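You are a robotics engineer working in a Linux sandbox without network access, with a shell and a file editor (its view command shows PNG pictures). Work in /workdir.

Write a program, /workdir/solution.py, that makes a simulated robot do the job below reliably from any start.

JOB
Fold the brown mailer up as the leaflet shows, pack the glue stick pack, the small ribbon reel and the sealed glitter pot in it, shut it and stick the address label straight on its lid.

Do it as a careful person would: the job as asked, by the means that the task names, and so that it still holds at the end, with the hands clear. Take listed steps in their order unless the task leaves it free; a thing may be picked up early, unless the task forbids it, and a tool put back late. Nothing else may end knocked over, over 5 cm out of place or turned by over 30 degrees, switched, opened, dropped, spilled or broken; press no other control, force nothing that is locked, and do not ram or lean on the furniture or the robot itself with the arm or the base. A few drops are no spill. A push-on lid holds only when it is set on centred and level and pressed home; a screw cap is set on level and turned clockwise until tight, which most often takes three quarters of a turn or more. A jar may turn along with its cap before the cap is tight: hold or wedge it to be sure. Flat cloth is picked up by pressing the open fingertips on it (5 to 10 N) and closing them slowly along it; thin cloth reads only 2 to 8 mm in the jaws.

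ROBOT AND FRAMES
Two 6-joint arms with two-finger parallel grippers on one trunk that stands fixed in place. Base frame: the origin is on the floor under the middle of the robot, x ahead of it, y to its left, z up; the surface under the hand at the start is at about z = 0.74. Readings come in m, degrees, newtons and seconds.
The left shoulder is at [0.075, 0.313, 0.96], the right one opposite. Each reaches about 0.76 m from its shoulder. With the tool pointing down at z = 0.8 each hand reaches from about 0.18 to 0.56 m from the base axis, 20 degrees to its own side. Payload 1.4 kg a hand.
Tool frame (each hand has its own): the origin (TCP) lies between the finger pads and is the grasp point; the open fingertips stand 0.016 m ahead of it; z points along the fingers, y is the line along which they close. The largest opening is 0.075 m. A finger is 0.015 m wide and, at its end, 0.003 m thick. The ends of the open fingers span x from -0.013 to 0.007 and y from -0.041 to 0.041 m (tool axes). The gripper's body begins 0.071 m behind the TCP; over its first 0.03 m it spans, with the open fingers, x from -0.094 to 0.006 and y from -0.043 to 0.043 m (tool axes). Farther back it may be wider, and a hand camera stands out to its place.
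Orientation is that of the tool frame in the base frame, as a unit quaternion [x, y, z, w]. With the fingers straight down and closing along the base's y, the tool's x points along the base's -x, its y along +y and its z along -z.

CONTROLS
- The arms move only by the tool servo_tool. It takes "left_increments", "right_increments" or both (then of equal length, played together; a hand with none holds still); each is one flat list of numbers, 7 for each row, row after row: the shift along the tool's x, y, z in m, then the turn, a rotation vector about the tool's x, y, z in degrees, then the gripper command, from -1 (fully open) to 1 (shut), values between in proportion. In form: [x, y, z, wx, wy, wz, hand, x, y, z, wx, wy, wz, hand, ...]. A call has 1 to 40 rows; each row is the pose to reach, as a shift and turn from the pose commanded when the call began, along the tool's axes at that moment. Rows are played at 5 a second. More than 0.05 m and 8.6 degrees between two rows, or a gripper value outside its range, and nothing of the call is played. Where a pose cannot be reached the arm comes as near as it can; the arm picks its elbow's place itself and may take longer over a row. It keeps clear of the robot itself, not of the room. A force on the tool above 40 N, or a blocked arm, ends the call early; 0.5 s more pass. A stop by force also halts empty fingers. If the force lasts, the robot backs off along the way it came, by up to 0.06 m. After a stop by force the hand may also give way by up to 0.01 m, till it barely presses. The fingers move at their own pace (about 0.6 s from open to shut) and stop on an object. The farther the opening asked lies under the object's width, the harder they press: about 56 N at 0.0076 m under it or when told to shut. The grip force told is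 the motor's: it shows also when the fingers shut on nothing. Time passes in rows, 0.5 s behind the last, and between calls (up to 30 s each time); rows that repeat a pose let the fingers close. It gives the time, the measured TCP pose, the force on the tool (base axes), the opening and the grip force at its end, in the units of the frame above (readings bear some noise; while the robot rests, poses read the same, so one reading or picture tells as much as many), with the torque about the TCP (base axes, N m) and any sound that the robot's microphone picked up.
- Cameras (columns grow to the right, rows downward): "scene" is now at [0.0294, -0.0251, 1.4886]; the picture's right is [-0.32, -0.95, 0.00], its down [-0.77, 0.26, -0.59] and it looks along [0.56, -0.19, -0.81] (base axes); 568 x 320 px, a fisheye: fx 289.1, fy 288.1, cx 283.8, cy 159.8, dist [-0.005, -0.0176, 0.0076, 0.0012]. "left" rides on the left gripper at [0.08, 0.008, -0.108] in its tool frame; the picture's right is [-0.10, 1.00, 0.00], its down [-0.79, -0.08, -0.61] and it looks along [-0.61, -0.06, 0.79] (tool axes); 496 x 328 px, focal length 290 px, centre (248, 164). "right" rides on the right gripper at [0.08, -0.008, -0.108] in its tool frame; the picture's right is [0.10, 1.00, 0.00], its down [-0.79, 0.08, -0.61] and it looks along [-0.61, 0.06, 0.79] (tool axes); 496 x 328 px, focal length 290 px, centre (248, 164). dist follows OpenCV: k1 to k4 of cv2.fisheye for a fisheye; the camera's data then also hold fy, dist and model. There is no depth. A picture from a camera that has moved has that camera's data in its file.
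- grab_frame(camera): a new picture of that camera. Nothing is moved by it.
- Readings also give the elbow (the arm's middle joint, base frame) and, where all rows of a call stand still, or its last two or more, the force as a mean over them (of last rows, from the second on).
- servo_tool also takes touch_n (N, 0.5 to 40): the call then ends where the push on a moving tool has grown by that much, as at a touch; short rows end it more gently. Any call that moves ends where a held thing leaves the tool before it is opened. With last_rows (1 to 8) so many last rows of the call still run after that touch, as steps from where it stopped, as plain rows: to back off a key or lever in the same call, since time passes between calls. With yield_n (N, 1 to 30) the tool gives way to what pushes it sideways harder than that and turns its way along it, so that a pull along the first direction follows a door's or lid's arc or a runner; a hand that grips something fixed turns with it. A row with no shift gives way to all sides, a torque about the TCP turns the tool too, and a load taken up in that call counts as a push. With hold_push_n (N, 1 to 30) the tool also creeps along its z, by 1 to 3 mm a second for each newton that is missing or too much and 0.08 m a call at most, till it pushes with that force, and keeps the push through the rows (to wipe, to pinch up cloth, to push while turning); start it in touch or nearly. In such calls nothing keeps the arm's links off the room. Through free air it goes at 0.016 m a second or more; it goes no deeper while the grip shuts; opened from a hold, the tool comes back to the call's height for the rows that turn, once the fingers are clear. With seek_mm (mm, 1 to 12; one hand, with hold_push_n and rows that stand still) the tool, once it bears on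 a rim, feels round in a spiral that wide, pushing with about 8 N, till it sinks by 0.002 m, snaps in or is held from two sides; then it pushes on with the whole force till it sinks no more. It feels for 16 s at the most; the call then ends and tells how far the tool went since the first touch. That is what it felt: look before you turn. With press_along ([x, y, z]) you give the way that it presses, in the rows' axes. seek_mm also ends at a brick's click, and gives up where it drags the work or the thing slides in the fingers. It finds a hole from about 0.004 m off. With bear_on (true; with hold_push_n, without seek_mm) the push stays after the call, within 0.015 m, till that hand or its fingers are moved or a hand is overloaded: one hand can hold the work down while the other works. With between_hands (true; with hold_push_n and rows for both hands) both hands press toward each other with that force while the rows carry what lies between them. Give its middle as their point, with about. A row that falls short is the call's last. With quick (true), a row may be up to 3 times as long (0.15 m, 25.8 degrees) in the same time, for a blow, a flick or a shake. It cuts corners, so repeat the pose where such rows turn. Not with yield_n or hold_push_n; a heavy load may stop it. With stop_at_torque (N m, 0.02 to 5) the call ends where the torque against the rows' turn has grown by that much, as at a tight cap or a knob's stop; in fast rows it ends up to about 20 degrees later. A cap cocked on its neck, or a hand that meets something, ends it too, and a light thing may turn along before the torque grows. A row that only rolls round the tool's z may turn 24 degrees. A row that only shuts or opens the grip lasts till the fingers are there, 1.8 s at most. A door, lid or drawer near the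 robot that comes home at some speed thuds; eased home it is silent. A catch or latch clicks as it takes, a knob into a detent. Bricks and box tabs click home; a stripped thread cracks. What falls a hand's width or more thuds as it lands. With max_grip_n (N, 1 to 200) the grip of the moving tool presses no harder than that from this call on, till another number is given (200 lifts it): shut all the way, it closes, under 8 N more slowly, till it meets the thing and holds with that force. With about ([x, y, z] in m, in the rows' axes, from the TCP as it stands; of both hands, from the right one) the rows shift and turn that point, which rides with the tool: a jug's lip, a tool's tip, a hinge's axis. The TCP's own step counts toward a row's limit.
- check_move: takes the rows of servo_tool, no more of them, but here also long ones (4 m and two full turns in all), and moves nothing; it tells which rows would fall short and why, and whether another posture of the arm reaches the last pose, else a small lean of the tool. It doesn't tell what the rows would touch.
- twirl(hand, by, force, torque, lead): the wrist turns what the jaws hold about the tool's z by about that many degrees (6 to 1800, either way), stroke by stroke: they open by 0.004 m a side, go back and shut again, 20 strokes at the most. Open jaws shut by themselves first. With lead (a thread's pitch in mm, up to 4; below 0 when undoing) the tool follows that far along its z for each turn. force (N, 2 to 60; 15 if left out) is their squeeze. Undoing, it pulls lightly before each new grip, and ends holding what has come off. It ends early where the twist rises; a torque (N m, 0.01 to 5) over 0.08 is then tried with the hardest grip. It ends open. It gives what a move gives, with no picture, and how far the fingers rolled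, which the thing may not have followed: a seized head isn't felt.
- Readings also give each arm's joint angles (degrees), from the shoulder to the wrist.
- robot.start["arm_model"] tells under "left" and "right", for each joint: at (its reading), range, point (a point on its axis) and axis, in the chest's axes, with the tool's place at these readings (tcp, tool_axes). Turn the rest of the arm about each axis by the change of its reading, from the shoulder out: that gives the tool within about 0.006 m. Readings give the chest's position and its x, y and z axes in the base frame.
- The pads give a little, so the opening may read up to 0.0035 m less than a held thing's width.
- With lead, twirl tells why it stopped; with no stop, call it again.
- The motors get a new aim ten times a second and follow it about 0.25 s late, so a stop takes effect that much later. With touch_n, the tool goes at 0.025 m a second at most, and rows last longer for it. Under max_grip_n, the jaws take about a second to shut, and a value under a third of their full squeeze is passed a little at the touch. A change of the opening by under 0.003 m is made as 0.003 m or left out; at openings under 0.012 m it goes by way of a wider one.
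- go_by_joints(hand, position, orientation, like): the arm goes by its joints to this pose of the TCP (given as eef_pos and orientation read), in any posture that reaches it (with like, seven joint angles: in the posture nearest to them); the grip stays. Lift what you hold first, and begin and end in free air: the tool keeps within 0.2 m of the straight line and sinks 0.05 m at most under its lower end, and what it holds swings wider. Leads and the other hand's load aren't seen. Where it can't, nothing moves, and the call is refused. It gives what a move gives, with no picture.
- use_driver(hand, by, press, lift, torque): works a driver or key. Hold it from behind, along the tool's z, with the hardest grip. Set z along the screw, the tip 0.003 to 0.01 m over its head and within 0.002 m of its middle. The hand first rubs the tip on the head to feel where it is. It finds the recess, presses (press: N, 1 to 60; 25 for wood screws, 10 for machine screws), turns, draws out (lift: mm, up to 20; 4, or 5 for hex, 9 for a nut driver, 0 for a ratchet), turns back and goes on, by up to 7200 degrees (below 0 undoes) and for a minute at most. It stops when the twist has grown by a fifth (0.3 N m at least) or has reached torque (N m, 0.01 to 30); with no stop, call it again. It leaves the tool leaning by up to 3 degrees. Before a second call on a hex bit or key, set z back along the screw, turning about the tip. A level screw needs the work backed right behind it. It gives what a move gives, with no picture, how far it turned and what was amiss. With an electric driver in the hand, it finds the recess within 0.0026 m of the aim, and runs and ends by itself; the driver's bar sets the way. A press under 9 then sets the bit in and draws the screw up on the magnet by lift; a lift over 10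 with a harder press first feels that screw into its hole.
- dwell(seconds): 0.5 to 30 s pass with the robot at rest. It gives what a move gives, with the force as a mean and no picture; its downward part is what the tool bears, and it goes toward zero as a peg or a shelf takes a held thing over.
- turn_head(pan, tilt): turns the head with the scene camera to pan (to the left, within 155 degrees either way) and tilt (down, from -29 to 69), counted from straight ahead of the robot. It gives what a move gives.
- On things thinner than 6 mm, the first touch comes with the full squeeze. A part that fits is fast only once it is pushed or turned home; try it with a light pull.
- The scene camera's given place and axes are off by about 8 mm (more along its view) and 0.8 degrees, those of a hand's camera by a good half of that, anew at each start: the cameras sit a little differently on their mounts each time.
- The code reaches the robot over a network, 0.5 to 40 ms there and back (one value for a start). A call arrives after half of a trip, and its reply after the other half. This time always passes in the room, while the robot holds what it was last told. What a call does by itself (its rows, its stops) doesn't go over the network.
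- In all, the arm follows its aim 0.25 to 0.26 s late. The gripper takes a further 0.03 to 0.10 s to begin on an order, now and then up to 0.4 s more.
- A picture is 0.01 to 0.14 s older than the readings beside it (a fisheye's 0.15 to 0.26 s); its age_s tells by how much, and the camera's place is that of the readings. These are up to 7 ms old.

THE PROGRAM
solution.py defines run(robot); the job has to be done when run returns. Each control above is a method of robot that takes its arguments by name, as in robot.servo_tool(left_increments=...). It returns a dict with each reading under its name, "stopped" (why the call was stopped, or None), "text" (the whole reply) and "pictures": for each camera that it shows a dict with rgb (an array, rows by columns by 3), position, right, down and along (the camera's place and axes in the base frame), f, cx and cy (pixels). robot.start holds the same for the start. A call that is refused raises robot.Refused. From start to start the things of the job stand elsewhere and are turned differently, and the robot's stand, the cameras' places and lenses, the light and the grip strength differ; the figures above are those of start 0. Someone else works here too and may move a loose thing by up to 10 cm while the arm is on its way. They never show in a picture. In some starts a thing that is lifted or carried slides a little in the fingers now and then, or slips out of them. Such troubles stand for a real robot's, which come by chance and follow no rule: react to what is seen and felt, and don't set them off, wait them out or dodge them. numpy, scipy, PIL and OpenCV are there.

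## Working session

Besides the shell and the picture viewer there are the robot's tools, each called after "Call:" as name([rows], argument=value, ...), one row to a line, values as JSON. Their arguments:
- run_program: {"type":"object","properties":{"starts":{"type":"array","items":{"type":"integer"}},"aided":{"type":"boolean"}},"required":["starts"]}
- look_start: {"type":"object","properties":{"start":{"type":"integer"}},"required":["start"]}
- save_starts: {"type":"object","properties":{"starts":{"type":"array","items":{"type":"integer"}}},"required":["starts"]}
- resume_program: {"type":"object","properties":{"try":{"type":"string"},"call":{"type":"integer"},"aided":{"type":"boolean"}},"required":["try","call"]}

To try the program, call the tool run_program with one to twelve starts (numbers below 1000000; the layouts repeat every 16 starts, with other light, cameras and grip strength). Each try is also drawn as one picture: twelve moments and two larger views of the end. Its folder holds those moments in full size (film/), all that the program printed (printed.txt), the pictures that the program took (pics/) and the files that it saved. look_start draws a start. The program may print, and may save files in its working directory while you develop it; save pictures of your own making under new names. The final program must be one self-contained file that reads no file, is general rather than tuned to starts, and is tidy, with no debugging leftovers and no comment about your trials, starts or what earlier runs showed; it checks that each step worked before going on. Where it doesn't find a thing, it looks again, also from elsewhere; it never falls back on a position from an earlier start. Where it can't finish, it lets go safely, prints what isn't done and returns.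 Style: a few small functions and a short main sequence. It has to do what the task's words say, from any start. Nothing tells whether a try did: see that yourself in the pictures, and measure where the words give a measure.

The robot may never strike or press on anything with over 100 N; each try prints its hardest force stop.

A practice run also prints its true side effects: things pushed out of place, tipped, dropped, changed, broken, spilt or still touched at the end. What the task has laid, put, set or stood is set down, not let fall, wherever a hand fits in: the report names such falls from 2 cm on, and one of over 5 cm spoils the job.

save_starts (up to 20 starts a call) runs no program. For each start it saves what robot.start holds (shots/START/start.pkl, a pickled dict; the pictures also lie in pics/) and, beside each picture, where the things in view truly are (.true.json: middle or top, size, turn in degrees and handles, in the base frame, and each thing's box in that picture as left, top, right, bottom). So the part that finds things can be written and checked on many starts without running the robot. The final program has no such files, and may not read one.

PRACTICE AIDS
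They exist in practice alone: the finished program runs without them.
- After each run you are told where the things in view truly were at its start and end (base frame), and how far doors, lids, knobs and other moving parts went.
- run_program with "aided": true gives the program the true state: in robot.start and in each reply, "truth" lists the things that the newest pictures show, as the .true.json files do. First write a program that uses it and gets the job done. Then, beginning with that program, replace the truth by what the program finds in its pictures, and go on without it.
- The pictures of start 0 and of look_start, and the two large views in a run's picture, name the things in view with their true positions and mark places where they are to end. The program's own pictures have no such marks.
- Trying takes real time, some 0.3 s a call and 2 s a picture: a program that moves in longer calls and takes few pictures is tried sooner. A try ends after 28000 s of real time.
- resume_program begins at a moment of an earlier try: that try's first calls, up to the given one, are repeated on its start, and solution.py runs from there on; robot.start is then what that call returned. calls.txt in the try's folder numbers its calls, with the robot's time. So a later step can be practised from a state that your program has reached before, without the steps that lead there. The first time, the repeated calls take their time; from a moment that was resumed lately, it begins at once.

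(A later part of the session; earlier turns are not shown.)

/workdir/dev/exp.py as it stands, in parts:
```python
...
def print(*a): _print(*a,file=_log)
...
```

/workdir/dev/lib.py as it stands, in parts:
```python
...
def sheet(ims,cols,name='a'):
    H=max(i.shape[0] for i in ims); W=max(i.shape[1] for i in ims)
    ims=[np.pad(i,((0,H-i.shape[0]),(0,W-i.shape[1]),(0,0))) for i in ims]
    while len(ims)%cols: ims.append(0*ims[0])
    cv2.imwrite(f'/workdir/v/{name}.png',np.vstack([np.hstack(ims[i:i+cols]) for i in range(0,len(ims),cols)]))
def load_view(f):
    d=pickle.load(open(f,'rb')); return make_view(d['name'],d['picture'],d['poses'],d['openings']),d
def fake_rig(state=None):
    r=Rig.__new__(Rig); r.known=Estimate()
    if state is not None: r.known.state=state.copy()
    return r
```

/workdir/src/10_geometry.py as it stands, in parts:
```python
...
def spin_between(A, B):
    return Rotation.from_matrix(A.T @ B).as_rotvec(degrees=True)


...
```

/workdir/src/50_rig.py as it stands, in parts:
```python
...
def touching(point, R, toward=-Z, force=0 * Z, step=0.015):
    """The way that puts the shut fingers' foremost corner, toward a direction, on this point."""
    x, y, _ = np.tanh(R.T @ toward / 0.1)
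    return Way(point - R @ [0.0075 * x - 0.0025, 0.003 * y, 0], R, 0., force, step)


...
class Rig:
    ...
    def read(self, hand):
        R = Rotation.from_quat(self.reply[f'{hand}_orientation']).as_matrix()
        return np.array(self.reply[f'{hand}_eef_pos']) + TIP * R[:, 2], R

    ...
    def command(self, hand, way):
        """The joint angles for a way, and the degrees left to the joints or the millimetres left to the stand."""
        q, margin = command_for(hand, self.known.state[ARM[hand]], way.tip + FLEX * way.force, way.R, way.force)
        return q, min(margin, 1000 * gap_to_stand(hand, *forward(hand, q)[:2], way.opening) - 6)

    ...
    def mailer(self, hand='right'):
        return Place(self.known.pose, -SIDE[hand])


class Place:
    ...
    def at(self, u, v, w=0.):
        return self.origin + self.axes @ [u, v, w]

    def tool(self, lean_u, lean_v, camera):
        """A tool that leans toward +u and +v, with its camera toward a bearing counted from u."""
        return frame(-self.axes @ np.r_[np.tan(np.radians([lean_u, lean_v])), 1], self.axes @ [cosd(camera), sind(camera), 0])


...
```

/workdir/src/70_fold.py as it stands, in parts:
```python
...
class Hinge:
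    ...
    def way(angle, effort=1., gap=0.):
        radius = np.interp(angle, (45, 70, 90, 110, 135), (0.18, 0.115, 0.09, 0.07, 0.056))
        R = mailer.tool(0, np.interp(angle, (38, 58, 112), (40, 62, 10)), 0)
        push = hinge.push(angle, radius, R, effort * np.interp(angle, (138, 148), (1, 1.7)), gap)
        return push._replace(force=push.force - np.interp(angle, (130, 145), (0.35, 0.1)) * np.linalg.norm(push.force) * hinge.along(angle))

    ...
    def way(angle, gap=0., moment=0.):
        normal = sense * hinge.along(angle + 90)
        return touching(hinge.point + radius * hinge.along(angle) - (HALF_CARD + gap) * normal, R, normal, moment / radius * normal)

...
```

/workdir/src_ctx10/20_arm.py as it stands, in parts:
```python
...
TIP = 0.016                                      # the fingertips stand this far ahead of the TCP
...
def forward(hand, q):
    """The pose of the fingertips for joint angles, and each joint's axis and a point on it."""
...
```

```bash
cd /workdir; cat dev/lib.py | head -40; sed -n 75,225p src/70_fold.py; grep -h -B0 "blocked" runs/09[0-6]*/log.txt | grep '>>' | sort | uniq -c
```

```text
import glob,pickle,time,sys
for f in sorted(glob.glob('/workdir/src/[1-8]*.py')): exec(open(f).read())
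np.set_printoptions(precision=2,suppress=True,linewidth=220)
def read_pose(r,h):
    R=Rotation.from_quat(r[h+'_orientation']).as_matrix(); return np.array(r[h+'_eef_pos'])+TIP*R[:,2],R
def view_of(s):
    r=s['read']; return make_view(s['cam'],s['pic'],{h:read_pose(r,h) for h in SIDE},{h:r[h+'_grip_width'] for h in SIDE})
def overlay(state,view,sc=1,gamma=0.7):
    im=np.clip(255*(view.picture['rgb'][...,::-1]/255.)**gamma,0,255).astype(np.uint8)
    im=cv2.resize(im,None,fx=sc,fy=sc,interpolation=cv2.INTER_CUBIC)
    px=visible_edges(state,view).pixels; f=support(state,view)
    for p,k in zip(px,f): cv2.circle(im,tuple(int(round((v+.5)*sc-.5)) for v in p),1,(0,255,0) if k>0.4 else (0,0,255),-1)
    return im
def sheet(ims,cols,name='a'):
    H=max(i.shape[0] for i in ims); W=max(i.shape[1] for i in ims)
    ims=[np.pad(i,((0,H-i.shape[0]),(0,W-i.shape[1]),(0,0))) for i in ims]
    while len(ims)%cols: ims.append(0*ims[0])
    cv2.imwrite(f'/workdir/v/{name}.png',np.vstack([np.hstack(ims[i:i+cols]) for i in range(0,len(ims),cols)]))
def load_view(f):
    d=pickle.load(open(f,'rb')); return make_view(d['name'],d['picture'],d['poses'],d['openings']),d
def fake_rig(state=None):
    r=Rig.__new__(Rig); r.known=Estimate()
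    if state is not None: r.known.state=state.copy()
    return r
    for newtons in 8, 8, 9, 7.5:
        try:
            press(rig, 'right', hold, 18)
            if rig.known.angle('back') > 18 or lift_edge(rig, hinge, newtons):
                break
        except Trouble:
            retreat(rig, 'left')
    let_go(rig, {'right': hold})
    rig.known.expect('back', 27, 8)


def bend(rig, hand, hinge, way, start, top, seconds=10):
    """Lead a panel along these ways to the top angle, hold it there, and let it spring back."""
    rig.move({hand: [way(angle, effort=min(1, (angle - start + 5) / 25)) for angle in np.linspace(start, top, 12)]})
    bear(rig, hand, way(top), hinge.along(top + 90))
    rig.wait(seconds)
    ways = [way(top - (1 - KEPT) * top * part, effort=1 - part) for part in np.linspace(0.2, 1, 5)]
    ways.append(way(KEPT * top, effort=0, gap=0.015))
    rig.arrive({hand: [*ways, backed(ways[-1], 0.07)]})
    rig.known.expect(hinge.crease, KEPT * top, 6)


def bend_back_wall(rig, top=147):
    """Hold the base and push the back wall over from behind."""
    hold = touching(rig.mailer().at(0, -0.035, 0.003), rig.mailer().tool(0, -52, 0))
    come_down(rig, {'left': hold}, 0.12)
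    press(rig, 'left', hold, 13)
    mailer, hinge, now = locate(rig), Hinge(rig, 'back'), rig.known.angle('back')

    def way(angle, effort=1., gap=0.):
        radius = np.interp(angle, (45, 70, 90, 110, 135), (0.18, 0.115, 0.09, 0.07, 0.056))
        R = mailer.tool(0, np.interp(angle, (38, 58, 112), (40, 62, 10)), 0)
        push = hinge.push(angle, radius, R, effort * np.interp(angle, (138, 148), (1, 1.7)), gap)
        return push._replace(force=push.force - np.interp(angle, (130, 145), (0.35, 0.1)) * np.linalg.norm(push.force) * hinge.along(angle))

    first = way(now, effort=0, gap=0.023)
    rig.arrive({'right': [backed(first, 0.12), backed(first, 0.04), first]})
    bend(rig, 'right', hinge, way, now, top)
    rig.arrive({'left': [hold._replace(step=0.02), backed(hold, 0.06)]})
    rig.known.expect('lid', 0, 4)
    for hand in SIDE:
        rig.known.expect(f'{hand} back ear', -25, 4)


def start_front_wall(rig):
    """Put a finger under the front wall while the base stands off the table, press the base down and lift the wall a little."""
    mailer, hinge = rig.mailer(), Hinge(rig, 'front', 0.03)
    hold = touching(mailer.at(0.03, 0.01, 0.003), mailer.tool(0, 25, 0))
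    under, lifting = (hinge.push(angle, 0.036, mailer.tool(0, -46, 0), effort) for angle, effort in ((32, 0), (40, 0.9)))
    rig.arrive({'left': [backed(under, 0.12), backed(under, 0.06), under], 'right': [raised(hold, h) for h in (0.09, 0.05, 0.03)]})
    press(rig, 'right', hold, 18)
    rig.move({'left': [lifting]})
    bear(rig, 'left', lifting, hinge.along(130))
    rig.wait(1)
    rig.arrive({'left': [under, backed(under, 0.07)]})
    let_go(rig, {'right': hold})
    rig.known.expect('front', 23, 6)


def carry(rig, goal):
    """Take the mailer by its standing flap and slide it to the goal."""
    start, back = rig.known.pose, rig.known.angle('back')
    places = [Place(pose) for pose in np.linspace(start, [*goal[:2], start[2] + wrap(goal[2] - start[2])], 7)]
    ways = [Way(place.at(0, 0.0515 + 0.177 * cosd(back), 0.177), place.tool(38, 0, 0), step=0.015) for place in places]
    first, last = ways[0]._replace(opening=OPEN), ways[-1]._replace(opening=0.04)
    rig.arrive({'right': [backed(first, 0.05), first]})
    if rig.grip('right', 0) < 0.001:
        raise Trouble('the flap was missed')
    rig.move({'right': [way._replace(tip=way.tip + 0.004 * Z) for way in ways] + ways[-1:]})
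    rig.grip('right', last.opening)
    rig.arrive({'right': [backed(last, 0.05)]})
    rig.known.reset(POSE, goal, (0.006, 0.006, 4))
    park(rig, 'right')


def nudge(rig, hand, hinge, radius, R, end):
    """Push a wall to an angle at which the friction of its crease will keep it."""
    start = rig.known.angle(hinge.crease)
    sense = np.sign(end - start)

    def way(angle, gap=0., moment=0.):
        normal = sense * hinge.along(angle + 90)
        return touching(hinge.point + radius * hinge.along(angle) - (HALF_CARD + gap) * normal, R, normal, moment / radius * normal)

    first, last = way(start, 0.024), way(end, 0, 0.12)
    rig.arrive({hand: [backed(first, 0.06), first]})
    rig.move({hand: [way(start), last]})
    rig.arrive({hand: [first, backed(first, 0.06)]})
    rig.known.expect(hinge.crease, end, 3)


def lean_lid(rig):
    hold = hold_base(rig, 'left', 12)
    nudge(rig, 'right', Hinge(rig, 'back', 0.05), 0.13, rig.mailer().tool(42, -30, 0), LEANING)
    let_go(rig, {'left': hold})


def bend_front_wall(rig, top=146):
    """Hold the base and push the front wall over with the pad of an open hand."""
    mailer, hinge, now = rig.mailer(), Hinge(rig, 'front', 0.065), rig.known.angle('front')
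    hold = touching(mailer.at(0.082, 0.022, 0.003), mailer.tool(35, -3, 179))

    def way(angle, **options):
        push = hinge.push(angle, 0.042, mailer.tool(-32, -28, 180), opening=np.interp(angle, (40, 110), (0.05, 0.02)), **options)
        return push._replace(tip=push.tip + 0.011 * (hinge.along(angle) - hinge.along(max(angle, 62))))

    first = way(now, effort=0)
    first = first._replace(tip=first.tip + 0.012 * hinge.flat)
    outside = hold._replace(tip=hold.tip + 0.04 * mailer.u - 0.02 * mailer.v + 0.06 * Z)
    rig.arrive({'right': [raised(outside, 0.05), outside, raised(hold, 0.012)], 'left': [raised(first, h) for h in (0.1, 0.05, 0.02)]})
    press(rig, 'right', hold, 20)
    rig.move({'left': [first._replace(step=0.004)]})
    bend(rig, 'left', hinge, way, now, top)
    rig.arrive({'right': [hold._replace(step=0.02), outside, raised(outside, 0.05)]})
    for hand in SIDE:
        rig.known.expect(f'{hand} front ear', -17, 4)


def hold_base(rig, hand, newtons=18):
    """Press the middle of the base down, from the hand's own side."""
    mailer = rig.mailer(hand)
    hold = touching(mailer.at(0.02, 0.005, 0.003), mailer.tool(35, -20, -10))
    come_down(rig, {hand: hold})
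    return press(rig, hand, hold, newtons)


def bend_ear(rig, hand, wall, top=148):
    """Push an ear round its crease, low down so that its wall isn't bent back."""
    mailer, ear = rig.mailer(hand), f'{hand} {wall} ear'
    hinge, now = Hinge(rig, ear, 0.061 if wall == 'back' else -0.061), rig.known.angle(ear)
    tools = ((35, 0, 260), (30, -33, 207)) if wall == 'back' else ((16, -20, 220), (31, 4, 210))

    def way(angle, effort=1., gap=0.):
        push = hinge.push(angle, 0.036, mailer.tool(*between(angle, (-25, 140), tools)), 0.65 * effort, gap)
        return push._replace(force=push.force - effort * (angle > 90) * Z)

    first = way(now, effort=0, gap=0.016)
    rig.arrive({hand: [backed(first, 0.1), backed(first, 0.04), first]})
    bend(rig, hand, hinge, way, now, top)


def square_walls(rig):
    """Push the back and front walls upright against their ears, with the base held."""
    mailer = rig.mailer()
    beside = Way(mailer.at(0.17, 0.02, 0.16), mailer.tool(40, 0, 0))
    rig.arrive({'right': [beside]})
    nudge(rig, 'right', Hinge(rig, 'back', 0.108), 0.112, beside.R, 97)
    rig.arrive({'right': [beside]})
    nudge(rig, 'right', Hinge(rig, 'front', 0.068), 0.044, mailer.tool(30, -14, 0), 96)
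    for wall in 'front', 'back':
        rig.known.expect(wall, 89, 2)
      1    >> left hand out of reach, approached as far as the arm can: row 26 (row 26: the arm would meet the robot's body; short by 0.008 m and 0.0 degrees) | stopped in row 26 (left hand): the arm was blocked (arm near the robot's body); the commanded pose is now the measured one
      1    >> left hand out of reach, approached as far as the arm can: row 32 (row 32: the arm would meet the robot's body; short by 0.008 m and 0.0 degrees) | stopped in row 32 (left hand): the arm was blocked (arm near the robot's body); the commanded pose is now the measured one
      1    >> stopped in row 11 (left hand): the arm was blocked; the commanded pose is now the measured one
      1    >> stopped in row 12 (left hand): the arm was blocked; the commanded pose is now the measured one
      1    >> stopped in row 13 (left hand): the arm was blocked (hand on something outside); the commanded pose is now the measured one
      1    >> stopped in row 14 (left hand): the arm was blocked; the commanded pose is now the measured one
      1    >> stopped in row 15 (left hand): the arm was blocked (hand on something outside); the commanded pose is now the measured one
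      1    >> stopped in row 16 (left hand): the arm was blocked (hand on something outside); the commanded pose is now the measured one
      1    >> stopped in row 19 (left hand): the arm was blocked (hand on something outside); the commanded pose is now the measured one
```

```bash
cd /workdir; cat > dev/w1.py <<'E'
exec(open('/workdir/dev/lib.py').read())
np.set_printoptions(precision=1)
def show(tag,rig,hand,way):
    q0=rig.command(hand,way._replace(force=0*Z))[0]; q=rig.command(hand,way)[0]
    a,b=forward(hand,q0),forward(hand,q)
    tcp=lambda f:f[0]-TIP*f[1][:,2]
    print(tag,hand[0],'dq',q-q0,'d%.0f'%(1000*np.linalg.norm(tcp(a)-tcp(b))),'rot%.0f'%np.linalg.norm(spin_between(a[1],b[1])))
for s in (0,2,5,8,11):
    for mk,f in (('s10',lambda r:('left',touching(r.mailer('left').at(0.003, 0.012, 0.003), r.mailer('left').tool(25, -25, 0),force=-18*Z))),
                 ('s10',lambda r:('right',touching(r.mailer('right').at(0.003, 0.012, 0.003), r.mailer('right').tool(25, -25, 0),force=-18*Z))),
                 ('s5',lambda r:('left',touching(r.mailer('left').at(0.02, 0.005, 0.003), r.mailer('left').tool(35, -20, -10),force=-20*Z))),
                 ('s4',lambda r:('right',touching(r.mailer('right').at(0.02, 0.005, 0.003), r.mailer('right').tool(35, -20, -10),force=-20*Z))),
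                 ('s9',lambda r:('left',touching(r.mailer('left').at(0.086, -0.02, 0.056), r.mailer('left').tool(32, -10, 270),force=-18*Z))),
                 ):
        d=pickle.load(open(f'/workdir/runs/096_start{s}/mark_{mk}.pkl','rb')); r=fake_rig(d['state']); show(f'{s} {mk} {r.known.pose*[1000,1000,1]}',r,*f(r))
E
python3 dev/w1.py; awk '/^-- 10 /{p=1} p' runs/096_start2/log.txt | grep -A3 -B3 blocked | cut -c1-170;  awk '/^-- 9 /{p=1} /^-- 10 /{p=0} p' runs/096_start5/log.txt | grep -v "look "| cut -c1-150 | head -40
```

```text
0 s10 [414.5 -37.1 -91. ] l dq [ 0.   6.4  3.6  9.4 -2.3  1.6] d119 rot20
0 s10 [414.5 -37.1 -91. ] r dq [ 0.   6.3  3.5 10.4 -2.   1.7] d118 rot21
0 s5 [404.4 -30.8 -90.5] l dq [ 0.   6.4  3.6 10.1  1.4  0.9] d119 rot20
0 s4 [404.1 -30.6 -90.7] r dq [ 0.   6.5  3.6 10.8  2.2  1. ] d118 rot21
0 s9 [413.6 -38.4 -91.3] l dq [ 0.   5.7  3.4  3.7  8.7 -2.2] d85 rot15
2 s10 [ 413.4 -118.7  -95.2] l dq [ 0.   6.4  3.5  8.5 -2.4  1.5] d119 rot19
2 s10 [ 413.4 -118.7  -95.2] r dq [ 0.   6.   3.3 10.4 -1.4  1.7] d111 rot20
2 s5 [ 408.6 -121.7  -91.5] l dq [0.  6.3 3.5 9.2 0.5 0.8] d119 rot19
2 s4 [ 406.8 -122.5  -91.7] r dq [-0.   6.3  3.4  9.9  3.9  1. ] d109 rot21
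2 s9 [ 409.7 -123.4  -96.7] l dq [ 0.   6.3  3.7  4.6  8.4 -2.2] d98 rot16
5 s10 [ 453.1  -94.9 -100.4] l dq [ 0.   6.3  3.5  8.4 -1.1  1.4] d120 rot18
5 s10 [ 453.1  -94.9 -100.4] r dq [ 0.   6.4  3.5 10.2 -2.   1.7] d119 rot20
5 s5 [454.7 -89.2 -96.8] l dq [0.  6.4 3.6 8.6 1.8 0.8] d120 rot19
5 s4 [451.7 -88.3 -96.3] r dq [ 0.   6.6  3.6 10.3  2.7  1. ] d120 rot21
5 s9 [ 452.3  -95.4 -100.3] l dq [ 0.   6.6  3.7  2.4  9.  -2.2] d98 rot15
8 s10 [418.6 -36.  -90. ] l dq [-0.   6.4  3.6  9.2 -2.4  1.6] d116 rot19
8 s10 [418.6 -36.  -90. ] r dq [ 0.   6.4  3.5 10.2 -1.9  1.7] d117 rot20
8 s5 [408.7 -34.5 -89.9] l dq [-0.   6.4  3.5  9.9  1.2  0.9] d117 rot20
8 s4 [407.1 -34.9 -90.2] r dq [ 0.   6.5  3.6 10.6  2.2  1. ] d118 rot21
8 s9 [416.4 -38.7 -90.2] l dq [ 0.   5.9  3.5  4.1  8.5 -2.2] d86 rot15
11 s10 [432.7  11.3 -90.2] l dq [ 0.   6.4  3.6  9.6 -1.9  1.6] d119 rot20
11 s10 [432.7  11.3 -90.2] r dq [ 0.   6.4  3.6  9.5 -2.   1.6] d119 rot20
11 s5 [425.9  13.6 -90.3] l dq [ 0.   6.5  3.6 10.   2.   0.9] d119 rot20
11 s4 [424.4  13.7 -90.7] r dq [0.  6.4 3.6 9.9 1.7 0.9] d119 rot20
11 s9 [432.6   9.5 -91.2] l dq [ 0.   5.6  3.3  2.3  8.9 -2.2] d80 rot14
-- 9 rolling the left wall
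263 come_down: r(11 9 20) e(-6 1 2) F(1 -0 1) w0 | (459 -98 741) -100 t0 back=88
264 press: r(22 7 3) e(6 -1 -3) F(1 -1 19) w0 | (459 -98 741) -100 t0 
265 raise_side: l(-179 -17 101) e(-3 3 -1) F(-1 -4 0) w60 | (459 -98 741) -100 t0 
267 raise_side: l(-177 -24 23) e(-1 -4 -1) F(-0 -3 1) w60 | (459 -98 741) -100 t0 
268 raise_side: l(-125 -19 86) e(-1 1 -0) F(-1 -2 0) w30 | (459 -98 741) -100 t0 Linner=4 Louter=53 Ltop=4
269 crease_top: l(-130 -25 39) e(-0 -1 1) F(-1 -3 2) w30 | (459 -98 741) -100 t0 LbackE=81 Linner=1 Louter=33 Ltop=2
270 grip l(-130 -24 39) F(-1 1 0) w2.3/51N | (459 -98 741) -100 t0 LbackE=83 Louter=39 Ltop=3
271 crease_top: l(-134 -24 35) e(-0 0 1) F(-0 3 1) w2/52N | (459 -98 741) -100 t0 LbackE=82 Linner=6 Louter=33 Ltop=14
272 crease_top: l(-138 -24 25) e(0 -0 -1) F(1 -2 2) w2/52N | (459 -98 741) -100 t0 LbackE=78 Louter=21 Ltop=41
273 crease_top: l(-138 -24 17) e(2 -0 -1) F(0 3 3) w2/52N | (459 -98 741) -100 t0 Louter=11 Ltop=74
274 crease_top: l(-131 -23 37) e(-1 1 -2) F(0 1 -0) w2/52N | (459 -98 741) -100 t0 back=87 LbackE=80 Linner=3 Louter=33 Ltop=46
275 grip l(-131 -23 38) F(0 1 -0) w25.3/0N | (459 -98 741) -100 t0 Linner=1 Louter=32 Ltop=37
276 crease_top: l(-141 -23 105) e(-2 1 0) F(-0 -1 -1) w25 | (459 -98 741) -100 t0 Ltop=36
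277 roll_side: l(-191 -11 47) e(-1 -0 1) F(0 -1 0) w10 | (459 -98 741) -100 t0 Louter=31
278 roll_side: l(-104 -11 52) e(4 0 2) F(1 -2 3) w60 | (459 -98 741) -100 t0 LbackE=87 Linner=8 Louter=67 Ltop=76
279 roll_side: l(-81 -12 52) e(7 -1 -1) F(-1 -1 2) w52 | (459 -98 741) -100 t0 LbackE=89 Linner=7 Louter=83 Ltop=72
280 roll_side: l(-68 -12 52) e(5 -1 -1) F(-4 -1 2) w47 | (459 -98 741) -100 t0 back=88 LbackE=90 Louter=90
281 roll_side: l(-68 -15 35) e(2 -4 -6) F(1 3 1) w47 | (459 -98 741) -100 t0 Linner=11 Ltop=99
282 roll_side: l(-67 -14 22) e(3 -3 -4) F(-2 -3 3) w43 | (459 -98 741) -100 t0 Linner=34
283 roll_side: l(-67 -13 13) e(3 -2 -1) F(2 2 0) w43 | (460 -98 741) -100 t0 Linner=44
284 seat_tab: l(-74 -11 12) e(1 0 -2) F(1 1 -0) w31 | (459 -98 741) -100 t0 Linner=58 Louter=89
285 seat_tab: l(-84 -11 13) e(2 -0 -2) F(2 1 -0) w9/53N | (460 -98 741) -100 t0 Linner=110 Louter=90 Ltop=70
286 seat_tab: l(-88 -12 10) e(1 -1 -3) F(10 4 8) w9/52N | (460 -98 741) -100 t0 
   >> heard: click
287 seat_tab: l(-93 -14 5) e(-4 -3 -8) F(6 1 4) w16/3N | (460 -97 741) -100 t0 Linner=99 Ltop=81
288 seat_tab: l(-80 -10 14) e(5 1 3) F(-2 -4 -0) w16 | (460 -97 741) -100 t0 Linner=98
289 grip l(-80 -7 16) F(1 3 -2) w25.6/0N | (460 -97 741) -100 t0 
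290 seat_tab: l(-82 -47 77) e(3 1 1) F(1 3 -0) w26 | (460 -97 741) -100 t0 
291 click_tab: l(-85 -1 72) e(-3 -0 -1) F(0 -1 1) w0 | (460 -97 741) -100 t0 
292 press: l(-80 -3 58) e(2 -2 -2) F(1 1 10) w0 | (460 -97 741) -100 t0 Linner=91 Ltop=88
293 let_go: l(-80 -0 98) e(2 1 -3) F(-1 -1 -1) w0 | (460 -97 741) -100 t0 
294 let_go: r(20 9 98) e(2 1 1) F(1 -1 -1) w0 | (460 -97 741) -100 t0 lid=-0
298 SURVEY Louter 90>90/90 Linner 90>85/91 cpu0.8
== s10: call 298, t=0 s, real 1324 s
```

```bash
cd /workdir; for s in 0 8 10; do echo "#### $s"; f=runs/096_start$s/log.txt; awk '/^-- 13 /{p=1} p' $f | grep -v "look scene\|look left\|look right\|SURVEY\|File\|~~\|lay_in\|    " | cut -c1-150 | sed 's/ | (4.*//' | tail -34; done
```

```text
#### 0
356 pick: l(-282 80 17) e(-3 -0 0) F(0 -2 -1) w69
357 grip l(-280 82 20) F(-1 1 -0) w0.0/0N
358 grip l(-280 82 20) F(-1 0 -1) w69.4/0N
   TROUBLE the glitter pot was missed
359 grip l(-280 82 20) F(0 0 0) w75.1/0N
360 retreat: l(-287 53 100) e(-3 1 5) F(0 -2 -1) w75
366   spot scene glitter pot: (500 349 760) y-63.5 f0.71
367 watch: l(-382 54 102) e(3 -4 0) F(-1 -3 0) w74
368   spot left glitter pot: (512 349 754) y-76.0 f0.81
   CHEAT spot
369 watch: l(-379 56 104) e(-1 3 1) F(-0 3 0) w74
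370   spot left glitter pot: (513 348 755) y-75.3 f0.87
   CHEAT spot
371 pick: l(-382 78 16) e(-0 1 12) F(-1 -3 7) w69
372 pick: l(-382 78 18) e(-1 1 1) F(1 -2 0) w69
373 grip l(-381 79 19) F(-1 1 -0) w25.5/16N
374 grip l(-382 80 19) F(-0 0 0) w69.0/0N
   TROUBLE the glitter pot was missed
375 grip l(-381 80 18) F(-0 -1 0) w75.1/0N
376 retreat: l(-381 51 90) e(-3 1 -2) F(1 3 -1) w75
382   spot scene glitter pot: (497 341 761) y-80.5 f0.88
383 watch: l(-375 52 99) e(3 -1 -3) F(1 -2 -0) w75
384   spot left glitter pot: (509 344 752) y-87.2 f0.51
   CHEAT spot
385 watch: l(-374 53 102) e(-0 3 0) F(-0 1 0) w75
386   spot left glitter pot: None
   CHEAT spot
387 pick: l(-375 75 16) e(-0 1 12) F(-1 -3 7) w69
388 pick: l(-374 73 17) e(1 -1 0) F(-0 0 -0) w69
389 grip l(-374 75 21) F(-0 1 -0) w25.5/16N
390 grip l(-374 75 21) F(0 0 0) w69.0/0N
Traceback (most recent call last):
<run_path>.Trouble: the glitter pot was missed

#### 8
-- 13 packing the glue stick pack
372   spot scene glue stick pack: (581 317 759) y-181.6 f0.83 | (566 317 761) y-85 t0
373 watch: l(-320 133 97) e(-2 1 3) F(-1 -3 -1) w75
374   spot left glue stick pack: (581 326 757) y-174.8 f0.95 | (566 317 761) y-85 t0
375 watch: l(-403 126 87) e(-1 -1 -7) F(0 1 -1) w75
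376   spot left glue stick pack: (578 315 758) y-174.9 f0.97 | (566 317 761) y-85 t0
377 watch: l(-392 125 99) e(-0 1 5) F(1 1 0) w75
378   spot left glue stick pack: (578 314 757) y-174.9 f0.97 | (566 317 761) y-85 t0
379 pick: l(-356 154 23) e(-0 1 19) F(-0 -7 8) w58
   TROUBLE a finger landed on the glue stick pack
380 grip l(-356 162 27) F(-0 -1 5) w74.8/0N
381 retreat: l(-375 138 101) e(-0 0 0) F(0 4 -1) w75
387   spot scene glue stick pack: (581 315 759) y-181.7 f0.84 | (566 317 761) y-85 t0
388 watch: l(-318 129 96) e(-2 -3 1) F(0 -5 -0) w75
389   spot left glue stick pack: (581 327 757) y-174.6 f0.95 | (566 317 761) y-85 t0
390 watch: l(-402 132 89) e(1 5 -5) F(1 -3 -0) w75
391   spot left glue stick pack: (579 316 758) y-174.5 f0.98 | (566 317 761) y-85 t0
392 watch: l(-393 124 98) e(-1 -1 4) F(-0 5 0) w75
393   spot left glue stick pack: (579 315 758) y-174.8 f0.98 | (566 317 761) y-85 t0
394 pick: l(-356 155 23) e(2 1 19) F(0 -1 10) w58
   TROUBLE a finger landed on the glue stick pack
395 grip l(-357 164 27) F(-0 -1 8) w74.8/0N
396 retreat: l(-374 138 102) e(2 -0 1) F(1 -4 -0) w75
402   spot scene glue stick pack: (581 316 759) y-182.9 f0.84 | (566 317 761) y-85 t0
403 watch: l(-317 131 97) e(0 -1 2) F(-1 -5 1) w75
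404   spot left glue stick pack: (582 326 757) y-174.8 f0.96 | (566 317 761) y-85 t0
405 watch: l(-402 131 90) e(1 3 -5) F(0 4 0) w75
406   spot left glue stick pack: (579 317 758) y-174.6 f0.98 | (566 317 761) y-85 t0
407 watch: l(-394 126 98) e(-1 1 3) F(-0 2 -0) w75
408   spot left glue stick pack: (579 314 757) y-175.0 f0.97 | (566 317 761) y-85 t0
409 pick: l(-357 155 23) e(-1 0 19) F(1 -7 7) w58
Traceback (most recent call last):
<run_path>.Trouble: a finger landed on the glue stick pack

#### 10
-- 13 packing the glue stick pack
335   spot scene glue stick pack: (435 250 760) y-7.2 f0.75
336 watch: l(-277 20 101) e(3 2 3) F(-0 -1 -1) w75
337   spot left glue stick pack: (433 261 757) y-5.0 f0.95
338 watch: l(-370 23 96) e(-2 -2 -1) F(1 -3 -0) w75
339   spot left glue stick pack: None
   TROUBLE the glue stick pack is no longer there
340 grip l(-369 23 96) F(-0 1 -1) w75.0/0N
341 retreat: l(-390 25 172) e(-0 -1 -1) F(1 0 -1) w75
347   spot scene glue stick pack: (435 251 760) y-6.6 f0.75
348 watch: l(-280 19 98) e(1 0 0) F(-1 -3 0) w75
349   spot left glue stick pack: (433 261 757) y-4.8 f0.96
350 watch: l(-369 25 97) e(-1 -0 -0) F(-0 2 -0) w75
351   spot left glue stick pack: None
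   TROUBLE the glue stick pack is no longer there
352 grip l(-369 25 97) F(0 1 -1) w74.8/0N
353 retreat: l(-389 26 174) e(0 -1 -0) F(1 -2 -2) w75
359   spot scene glue stick pack: (436 251 760) y-6.7 f0.75
360 watch: l(-278 20 99) e(2 1 2) F(1 0 -0) w75
361   spot left glue stick pack: (433 263 757) y-4.7 f0.96
362 watch: l(-371 23 97) e(-1 -2 -1) F(1 4 -1) w75
363   spot left glue stick pack: (428 227 760) y-4.8 f0.52
364 watch: l(-333 19 98) e(2 -1 0) F(-1 1 1) w75
365   spot left glue stick pack: None
^^^^^^
<run_path>.Trouble: the glue stick pack is no longer there
```

```bash
cd /workdir; f=runs/096_start0/log.txt; awk '/^-- 15 /{p=1} p' $f | grep "spot\|pick" | cut -c1-130; cat > dev/w2.py <<'E'
exec(open('/workdir/dev/lib.py').read())
ims=[]
for f in sys.argv[1:]:
    s,c=f.split(':'); v,d=load_view(f'/workdir/runs/{s}/view{int(c):04d}.pkl'); ims.append(np.clip(255*(v.picture['rgb'][...,::-1]/255.)**0.8,0,255).astype(np.uint8))
sheet(ims,3)
E
python3 dev/w2.py 096_start0:353 096_start0:355 096_start0:370 096_start0:386 096_start10:337 096_start10:339 || ls runs/096_start0/view03[5-9]*
```

```text
352   spot scene glitter pot: (496 237 761) y-55.0 f0.94 | (491 235 765) y174 t0
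354   spot left glitter pot: (497 240 763) y-90.0 f0.98 | (491 235 765) y174 t0
355 pick: l(-281 84 15) e(-2 5 11) F(0 -1 5) w69 | (411 -40 741) -91 t0 
356 pick: l(-282 80 17) e(-3 -0 0) F(0 -2 -1) w69 | (411 -40 741) -91 t0 
366   spot scene glitter pot: (500 349 760) y-63.5 f0.71 | (491 341 772) y-159 t90
368   spot left glitter pot: (512 349 754) y-76.0 f0.81 | (491 341 772) y-159 t90
   CHEAT spot
370   spot left glitter pot: (513 348 755) y-75.3 f0.87 | (491 341 772) y-159 t90
   CHEAT spot
371 pick: l(-382 78 16) e(-0 1 12) F(-1 -3 7) w69 | (411 -40 741) -91 t0 
372 pick: l(-382 78 18) e(-1 1 1) F(1 -2 0) w69 | (411 -40 741) -91 t0 
382   spot scene glitter pot: (497 341 761) y-80.5 f0.88 | (488 335 772) y-176 t90
384   spot left glitter pot: (509 344 752) y-87.2 f0.51 | (488 335 772) y-176 t90
   CHEAT spot
386   spot left glitter pot: None | (488 335 772) y-176 t90
   CHEAT spot
387 pick: l(-375 75 16) e(-0 1 12) F(-1 -3 7) w69 | (411 -40 741) -91 t0 
388 pick: l(-374 73 17) e(1 -1 0) F(-0 0 -0) w69 | (411 -40 741) -91 t0 
    pick(rig, thing)
  File "solution.py", line 1571, in pick
runs/096_start0/view0350.pkl
runs/096_start0/view0352.pkl
runs/096_start0/view0354.pkl
runs/096_start0/view0362.pkl
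runs/096_start0/view0363.pkl
runs/096_start0/view0364.pkl
runs/096_start0/view0366.pkl
runs/096_start0/view0368.pkl
runs/096_start0/view0370.pkl
runs/096_start0/view0378.pkl
runs/096_start0/view0379.pkl
runs/096_start0/view0380.pkl
runs/096_start0/view0382.pkl
runs/096_start0/view0384.pkl
runs/096_start0/view0386.pklTraceback (most recent call last):
  File "/workdir/dev/w2.py", line 4, in <module>
    s,c=f.split(':'); v,d=load_view(f'/workdir/runs/{s}/view{int(c):04d}.pkl'); ims.append(np.clip(255*(v.picture['rgb'][...,::-1]/255.)**0.8,0,255).astype(np.uint8))
                          ~~~~~~~~~^^^^^^^^^^^^^^^^^^^^^^^^^^^^^^^^^^^^^^^^^^^
  File "<string>", line 20, in load_view
FileNotFoundError: [Errno 2] No such file or directory: '/workdir/runs/096_start0/view0353.pkl'
```

```bash
cd /workdir; python3 dev/w2.py 096_start0:354 096_start0:370 096_start0:386 096_start10:337 096_start10:339 096_start10:363; grep -n "moved\|someone\|Someone" runs/096_start0/*.txt | head; ls runs/096_start0 | grep -v pkl
```

```text
calls.txt
film
film.png
log.txt
pics
printed.txt
solution.py
```

View /workdir/v/a.png

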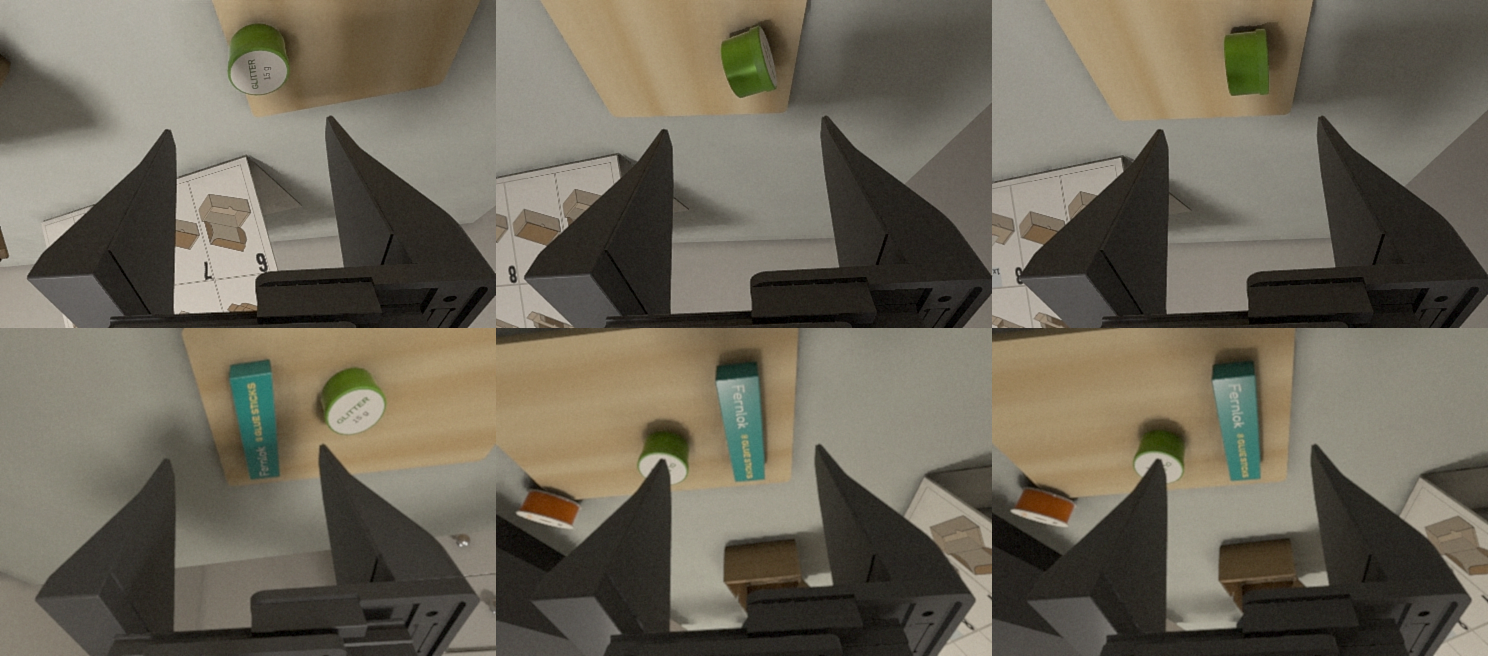

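```bash
cd /workdir; cat runs/096_start0/printed.txt | head; sed -n 352,360p runs/096_start0/calls.txt | cut -c1-200; python3 - <<'E'
import pickle,glob
for s in (0,6,10,9,11,12,1,4,7):
  last={}
  for f in sorted(glob.glob(f'/workdir/runs/096_start{s}/view*.pkl')):
    T=pickle.load(open(f,'rb'))['truth']
    for k in ('glue stick pack','small ribbon reel','sealed glitter pot'):
      if k in T:
        c=[round(1000*x) for x in T[k]['centre']]
        if k not in last or max(abs(a-b) for a,b in zip(c,last[k]))>8:
            if c[1]>100 : print(s,f[-8:-4],k.split()[-1],c,T[k]['tilt'])
            last[k]=c
E
```

```text
352 730.9 s grab_frame
353 734.7 s servo_tool
354 734.7 s grab_frame
355 737.3 s servo_tool
356 738.2 s servo_tool
357 743.1 s servo_tool
358 744.3 s servo_tool
359 745.0 s servo_tool
360 746.2 s servo_tool
0 0004 pack [353, 374, 761] 0
0 0004 reel [579, 309, 760] 18
0 0004 pot [491, 235, 765] 0
0 0362 pot [491, 341, 772] 90
6 0004 pack [328, 304, 760] 13
6 0004 reel [437, 340, 764] 0
6 0004 pot [318, 482, 760] 25
10 0004 pack [442, 246, 761] 0
10 0004 reel [218, 183, 760] 20
10 0004 pot [372, 235, 765] 0
9 0004 pack [567, 437, 757] 21
9 0004 reel [495, 286, 764] 0
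9 0004 pot [448, 405, 765] 0
11 0004 pack [493, 396, 754] 90
11 0004 reel [292, 367, 761] 22
11 0004 pot [489, 279, 765] 0
12 0004 pack [448, 138, 754] 90
12 0004 reel [347, 259, 760] 19
12 0004 pot [562, 225, 765] 0
1 0004 pack [633, 179, 761] 0
1 0004 reel [413, 123, 760] 19
1 0004 pot [549, 278, 765] 0
4 0004 pack [285, 384, 761] 0
4 0004 reel [352, 276, 764] 0
4 0004 pot [372, 421, 765] 0
7 0004 pack [464, 342, 761] 0
7 0004 reel [378, 214, 760] 19
7 0004 pot [355, 373, 765] 0
```

```bash
cd /workdir; for s in 1 4 7 6; do echo "#### $s"; f=runs/096_start$s/log.txt; awk '/^-- 17 /{p=1} p' $f | grep -v "look scene\|look left\|look right\|SURVEY\|File\|~~\|^    " | cut -c1-170 | sed 's/ | (4[0-9][0-9] -\?[0-9]* 741.*//' | head -15; done
```

```text
#### 1
-- 17 sticking the label on
392   spot scene label: (566 -495 815) y-64.5 f0.92 | (565 -491 815) y-65 t0
393 watch: r(363 65 125) e(-2 -1 -0) F(0 -1 1) w75
394   spot right label: (573 -495 818) y-65.5 f0.82 | (565 -491 815) y-65 t0
395 watch: r(365 72 124) e(0 -1 -1) F(-1 -1 -0) w75
396   spot right label: (566 -498 817) y-65.7 f0.70 | (565 -491 815) y-65 t0
397 watch: r(368 64 121) e(1 -1 -4) F(0 2 -0) w75
398   spot right label: (578 -496 817) y-64.9 f0.83 | (565 -491 815) y-65 t0
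399 watch: r(368 79 132) e(1 2 7) F(-3 -4 -1) w75
400   spot right label: (702 -359 816) y-60.6 f0.53 | (565 -491 815) y-65 t0
401 watch: r(238 211 119) e(-3 -0 -6) F(-0 -1 -0) w75
402   spot right label: None | (565 -491 815) y-65 t0
   TROUBLE the label is no longer there
403 grip r(236 211 118) F(-1 -4 -1) w74.9/0N
404 retreat: r(261 164 183) e(2 -1 3) F(0 2 0) w75
#### 4
-- 17 sticking the label on
466   spot scene label: (324 -377 816) y-58.7 f0.93 | (322 -377 815) y-59 t0
467 watch: r(360 -169 125) e(-2 -1 0) F(1 0 1) w75
468   spot right label: (333 -373 817) y-59.7 f0.83 | (322 -377 815) y-59 t0
469 watch: r(359 -158 126) e(0 0 1) F(3 0 -1) w75
470   spot right label: (466 -251 818) y-173.2 f0.75 | (322 -377 815) y-59 t0
471 watch: r(180 33 126) e(-0 1 1) F(-2 3 -0) w75
472   spot right label: (560 -403 812) y-161.0 f0.75 | (322 -377 815) y-59 t0
473 watch: r(344 98 128) e(1 -0 3) F(-0 4 0) w75
474   spot right label: None | (322 -377 815) y-59 t0
   TROUBLE the label is no longer there
475 grip r(345 98 127) F(-0 0 1) w74.6/0N
476 retreat: r(293 88 183) e(-2 1 -5) F(1 -1 -1) w75
482   spot scene label: (324 -377 816) y-58.9 f0.93 | (322 -377 815) y-59 t0
483 watch: r(360 -167 126) e(-3 -0 1) F(2 1 1) w75
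#### 7
-- 17 sticking the label on
392   spot scene label: (409 -411 815) y-73.8 f0.94 | (410 -413 815) y-74 t0
393 watch: r(348 -140 128) e(2 2 3) F(2 1 1) w75
394   spot right label: (417 -414 818) y-74.3 f0.83 | (410 -413 815) y-74 t0
395 watch: r(349 -137 120) e(-2 -2 -5) F(1 -1 -0) w75
396   spot right label: (421 -413 817) y-75.4 f0.78 | (410 -413 815) y-74 t0
397 watch: r(350 -130 126) e(0 1 1) F(-1 -1 -1) w75
398   spot right label: None | (410 -413 815) y-74 t0
   TROUBLE the label is no longer there
399 grip r(350 -129 126) F(-0 -1 -1) w74.9/0N
400 retreat: r(353 -182 185) e(0 -1 -1) F(-1 0 -1) w75
406   spot scene label: (410 -412 815) y-73.5 f0.93 | (410 -413 815) y-74 t0
407 watch: r(350 -141 129) e(2 1 4) F(-0 1 0) w75
408   spot right label: (417 -415 818) y-74.2 f0.79 | (410 -413 815) y-74 t0
409 watch: r(351 -137 121) e(-1 -2 -4) F(-1 -2 -0) w75
#### 6
-- 17 sticking the label on
403   spot scene label: (314 -300 815) y-94.4 f0.99 | (319 -298 815) y-94 t0
   >> right hand out of reach, approached as far as the arm can: row 11 (row 11: the arm would meet the robot's body; short by 0.007 m and 3.0 degrees)
   !! a move ended early: out of reach {'right': [18]}
404 watch: r(363 -178 154) e(67 -13 29) F(1 2 0) w75
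   TROUBLE a move ended early: out of reach
405 grip r(363 -178 153) F(-1 1 -1) w74.9/0N
406 retreat: r(333 -205 222) e(-1 1 -0) F(2 -1 -2) w75
412   spot scene label: (315 -300 815) y-94.1 f0.98 | (319 -298 815) y-94 t0
   >> right hand out of reach, approached as far as the arm can: row 11 (row 11: the arm would meet the robot's body; short by 0.011 m and 4.0 degrees)
   !! a move ended early: out of reach {'right': [18]}
413 watch: r(365 -180 155) e(69 -16 30) F(0 1 1) w75
   TROUBLE a move ended early: out of reach
414 grip r(365 -181 155) F(1 1 1) w74.9/0N
415 retreat: r(336 -207 224) e(-0 -0 -1) F(2 -1 -2) w75
```

```bash
cd /workdir; for s in 9 11 12; do echo "#### $s"; f=runs/096_start$s/log.txt; awk '/^-- 17 /{p=1} p' $f | grep -v "look scene\|look left\|look right\|SURVEY\|File\|~~\|^    \|rub_label" | cut -c1-170 | sed 's/ | (4[0-9][0-9] -\?[0-9]* 741.*//' | grep "spot\|peel\|grip\|items"; done
```

```text
#### 9
389   spot scene label: (499 -294 816) y-122.1 f0.90 | (488 -289 815) y-122 t0
391   spot right label: (494 -296 819) y-120.4 f0.83 | (488 -289 815) y-122 t0
393   spot right label: (494 -298 819) y-120.4 f0.83 | (488 -289 815) y-122 t0
394 peel_label: r(305 25 75) e(2 1 1) F(-0 -1 -0) w30
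395 grip r(304 26 78) F(-1 -1 1) w0.3/48N
396 peel_label: r(302 23 123) e(-1 -1 -1) F(-0 1 -0) w0
400   spot left label: (427 -10 836) y-84.4 f0.62 | (419 -6 838) y-84 t44
   items pack(9 32 12) y176 t0 reel(-24 -7 15) y126 t0 pot(36 -13 16) y-144 t0 label(18 -1 54) y-2 t3
#### 11
495   spot scene label: (383 -320 815) y-56.0 f0.94 | (384 -327 815) y-57 t0
497   spot right label: (393 -320 819) y-54.0 f0.70 | (384 -327 815) y-57 t0
499   spot right label: (382 -326 820) y-54.9 f0.72 | (384 -327 815) y-57 t0
501   spot right label: (380 -327 820) y-55.9 f0.86 | (384 -327 815) y-57 t0
502 peel_label: r(351 -103 73) e(-1 -0 -1) F(3 2 -1) w30
503 grip r(350 -103 87) F(2 -2 4) w0.3/52N
504 peel_label: r(354 -101 125) e(1 2 1) F(1 0 0) w0
508   spot left label: (472 -1 832) y-90.5 f0.62 | (474 -15 828) y-90 t44
510   spot left label: (464 -9 829) y-90.4 f0.61 | (466 -24 823) y-89 t45
   items pack(2 24 17) y170 t90 reel(-28 -9 28) y-79 t32 pot(38 -17 16) y91 t0 label(25 2 55) y2 t1
#### 12
451   spot scene label: (444 -387 815) y-116.4 f0.94 | (428 -390 815) y-118 t0
453   spot right label: (436 -391 817) y-113.6 f0.84 | (428 -390 815) y-118 t0
455   spot right label: (434 -391 818) y-114.7 f0.88 | (428 -390 815) y-118 t0
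456 peel_label: r(292 -40 76) e(1 2 2) F(1 -0 0) w30
457 grip r(291 -38 84) F(-0 -2 2) w0.2/58N
458 peel_label: r(289 -42 124) e(-2 -0 -0) F(0 -1 -1) w0
462   spot left label: (427 -105 835) y-85.7 f0.66 | (417 -111 831) y-84 t43
464   spot left label: (423 -108 833) y-80.7 f0.66 | (412 -114 829) y-82 t45
   items pack(3 24 17) y-7 t90 reel(-30 -9 15) y107 t0 pot(29 -16 16) y-149 t0 label(21 0 54) y1 t3
```

```bash
cd /workdir; python3 dev/w2.py 096_start1:394 096_start1:400 096_start4:468 096_start4:470 096_start7:396 096_start7:398 096_start9:393 096_start11:497 096_start12:455
```

```text
(no output)
```

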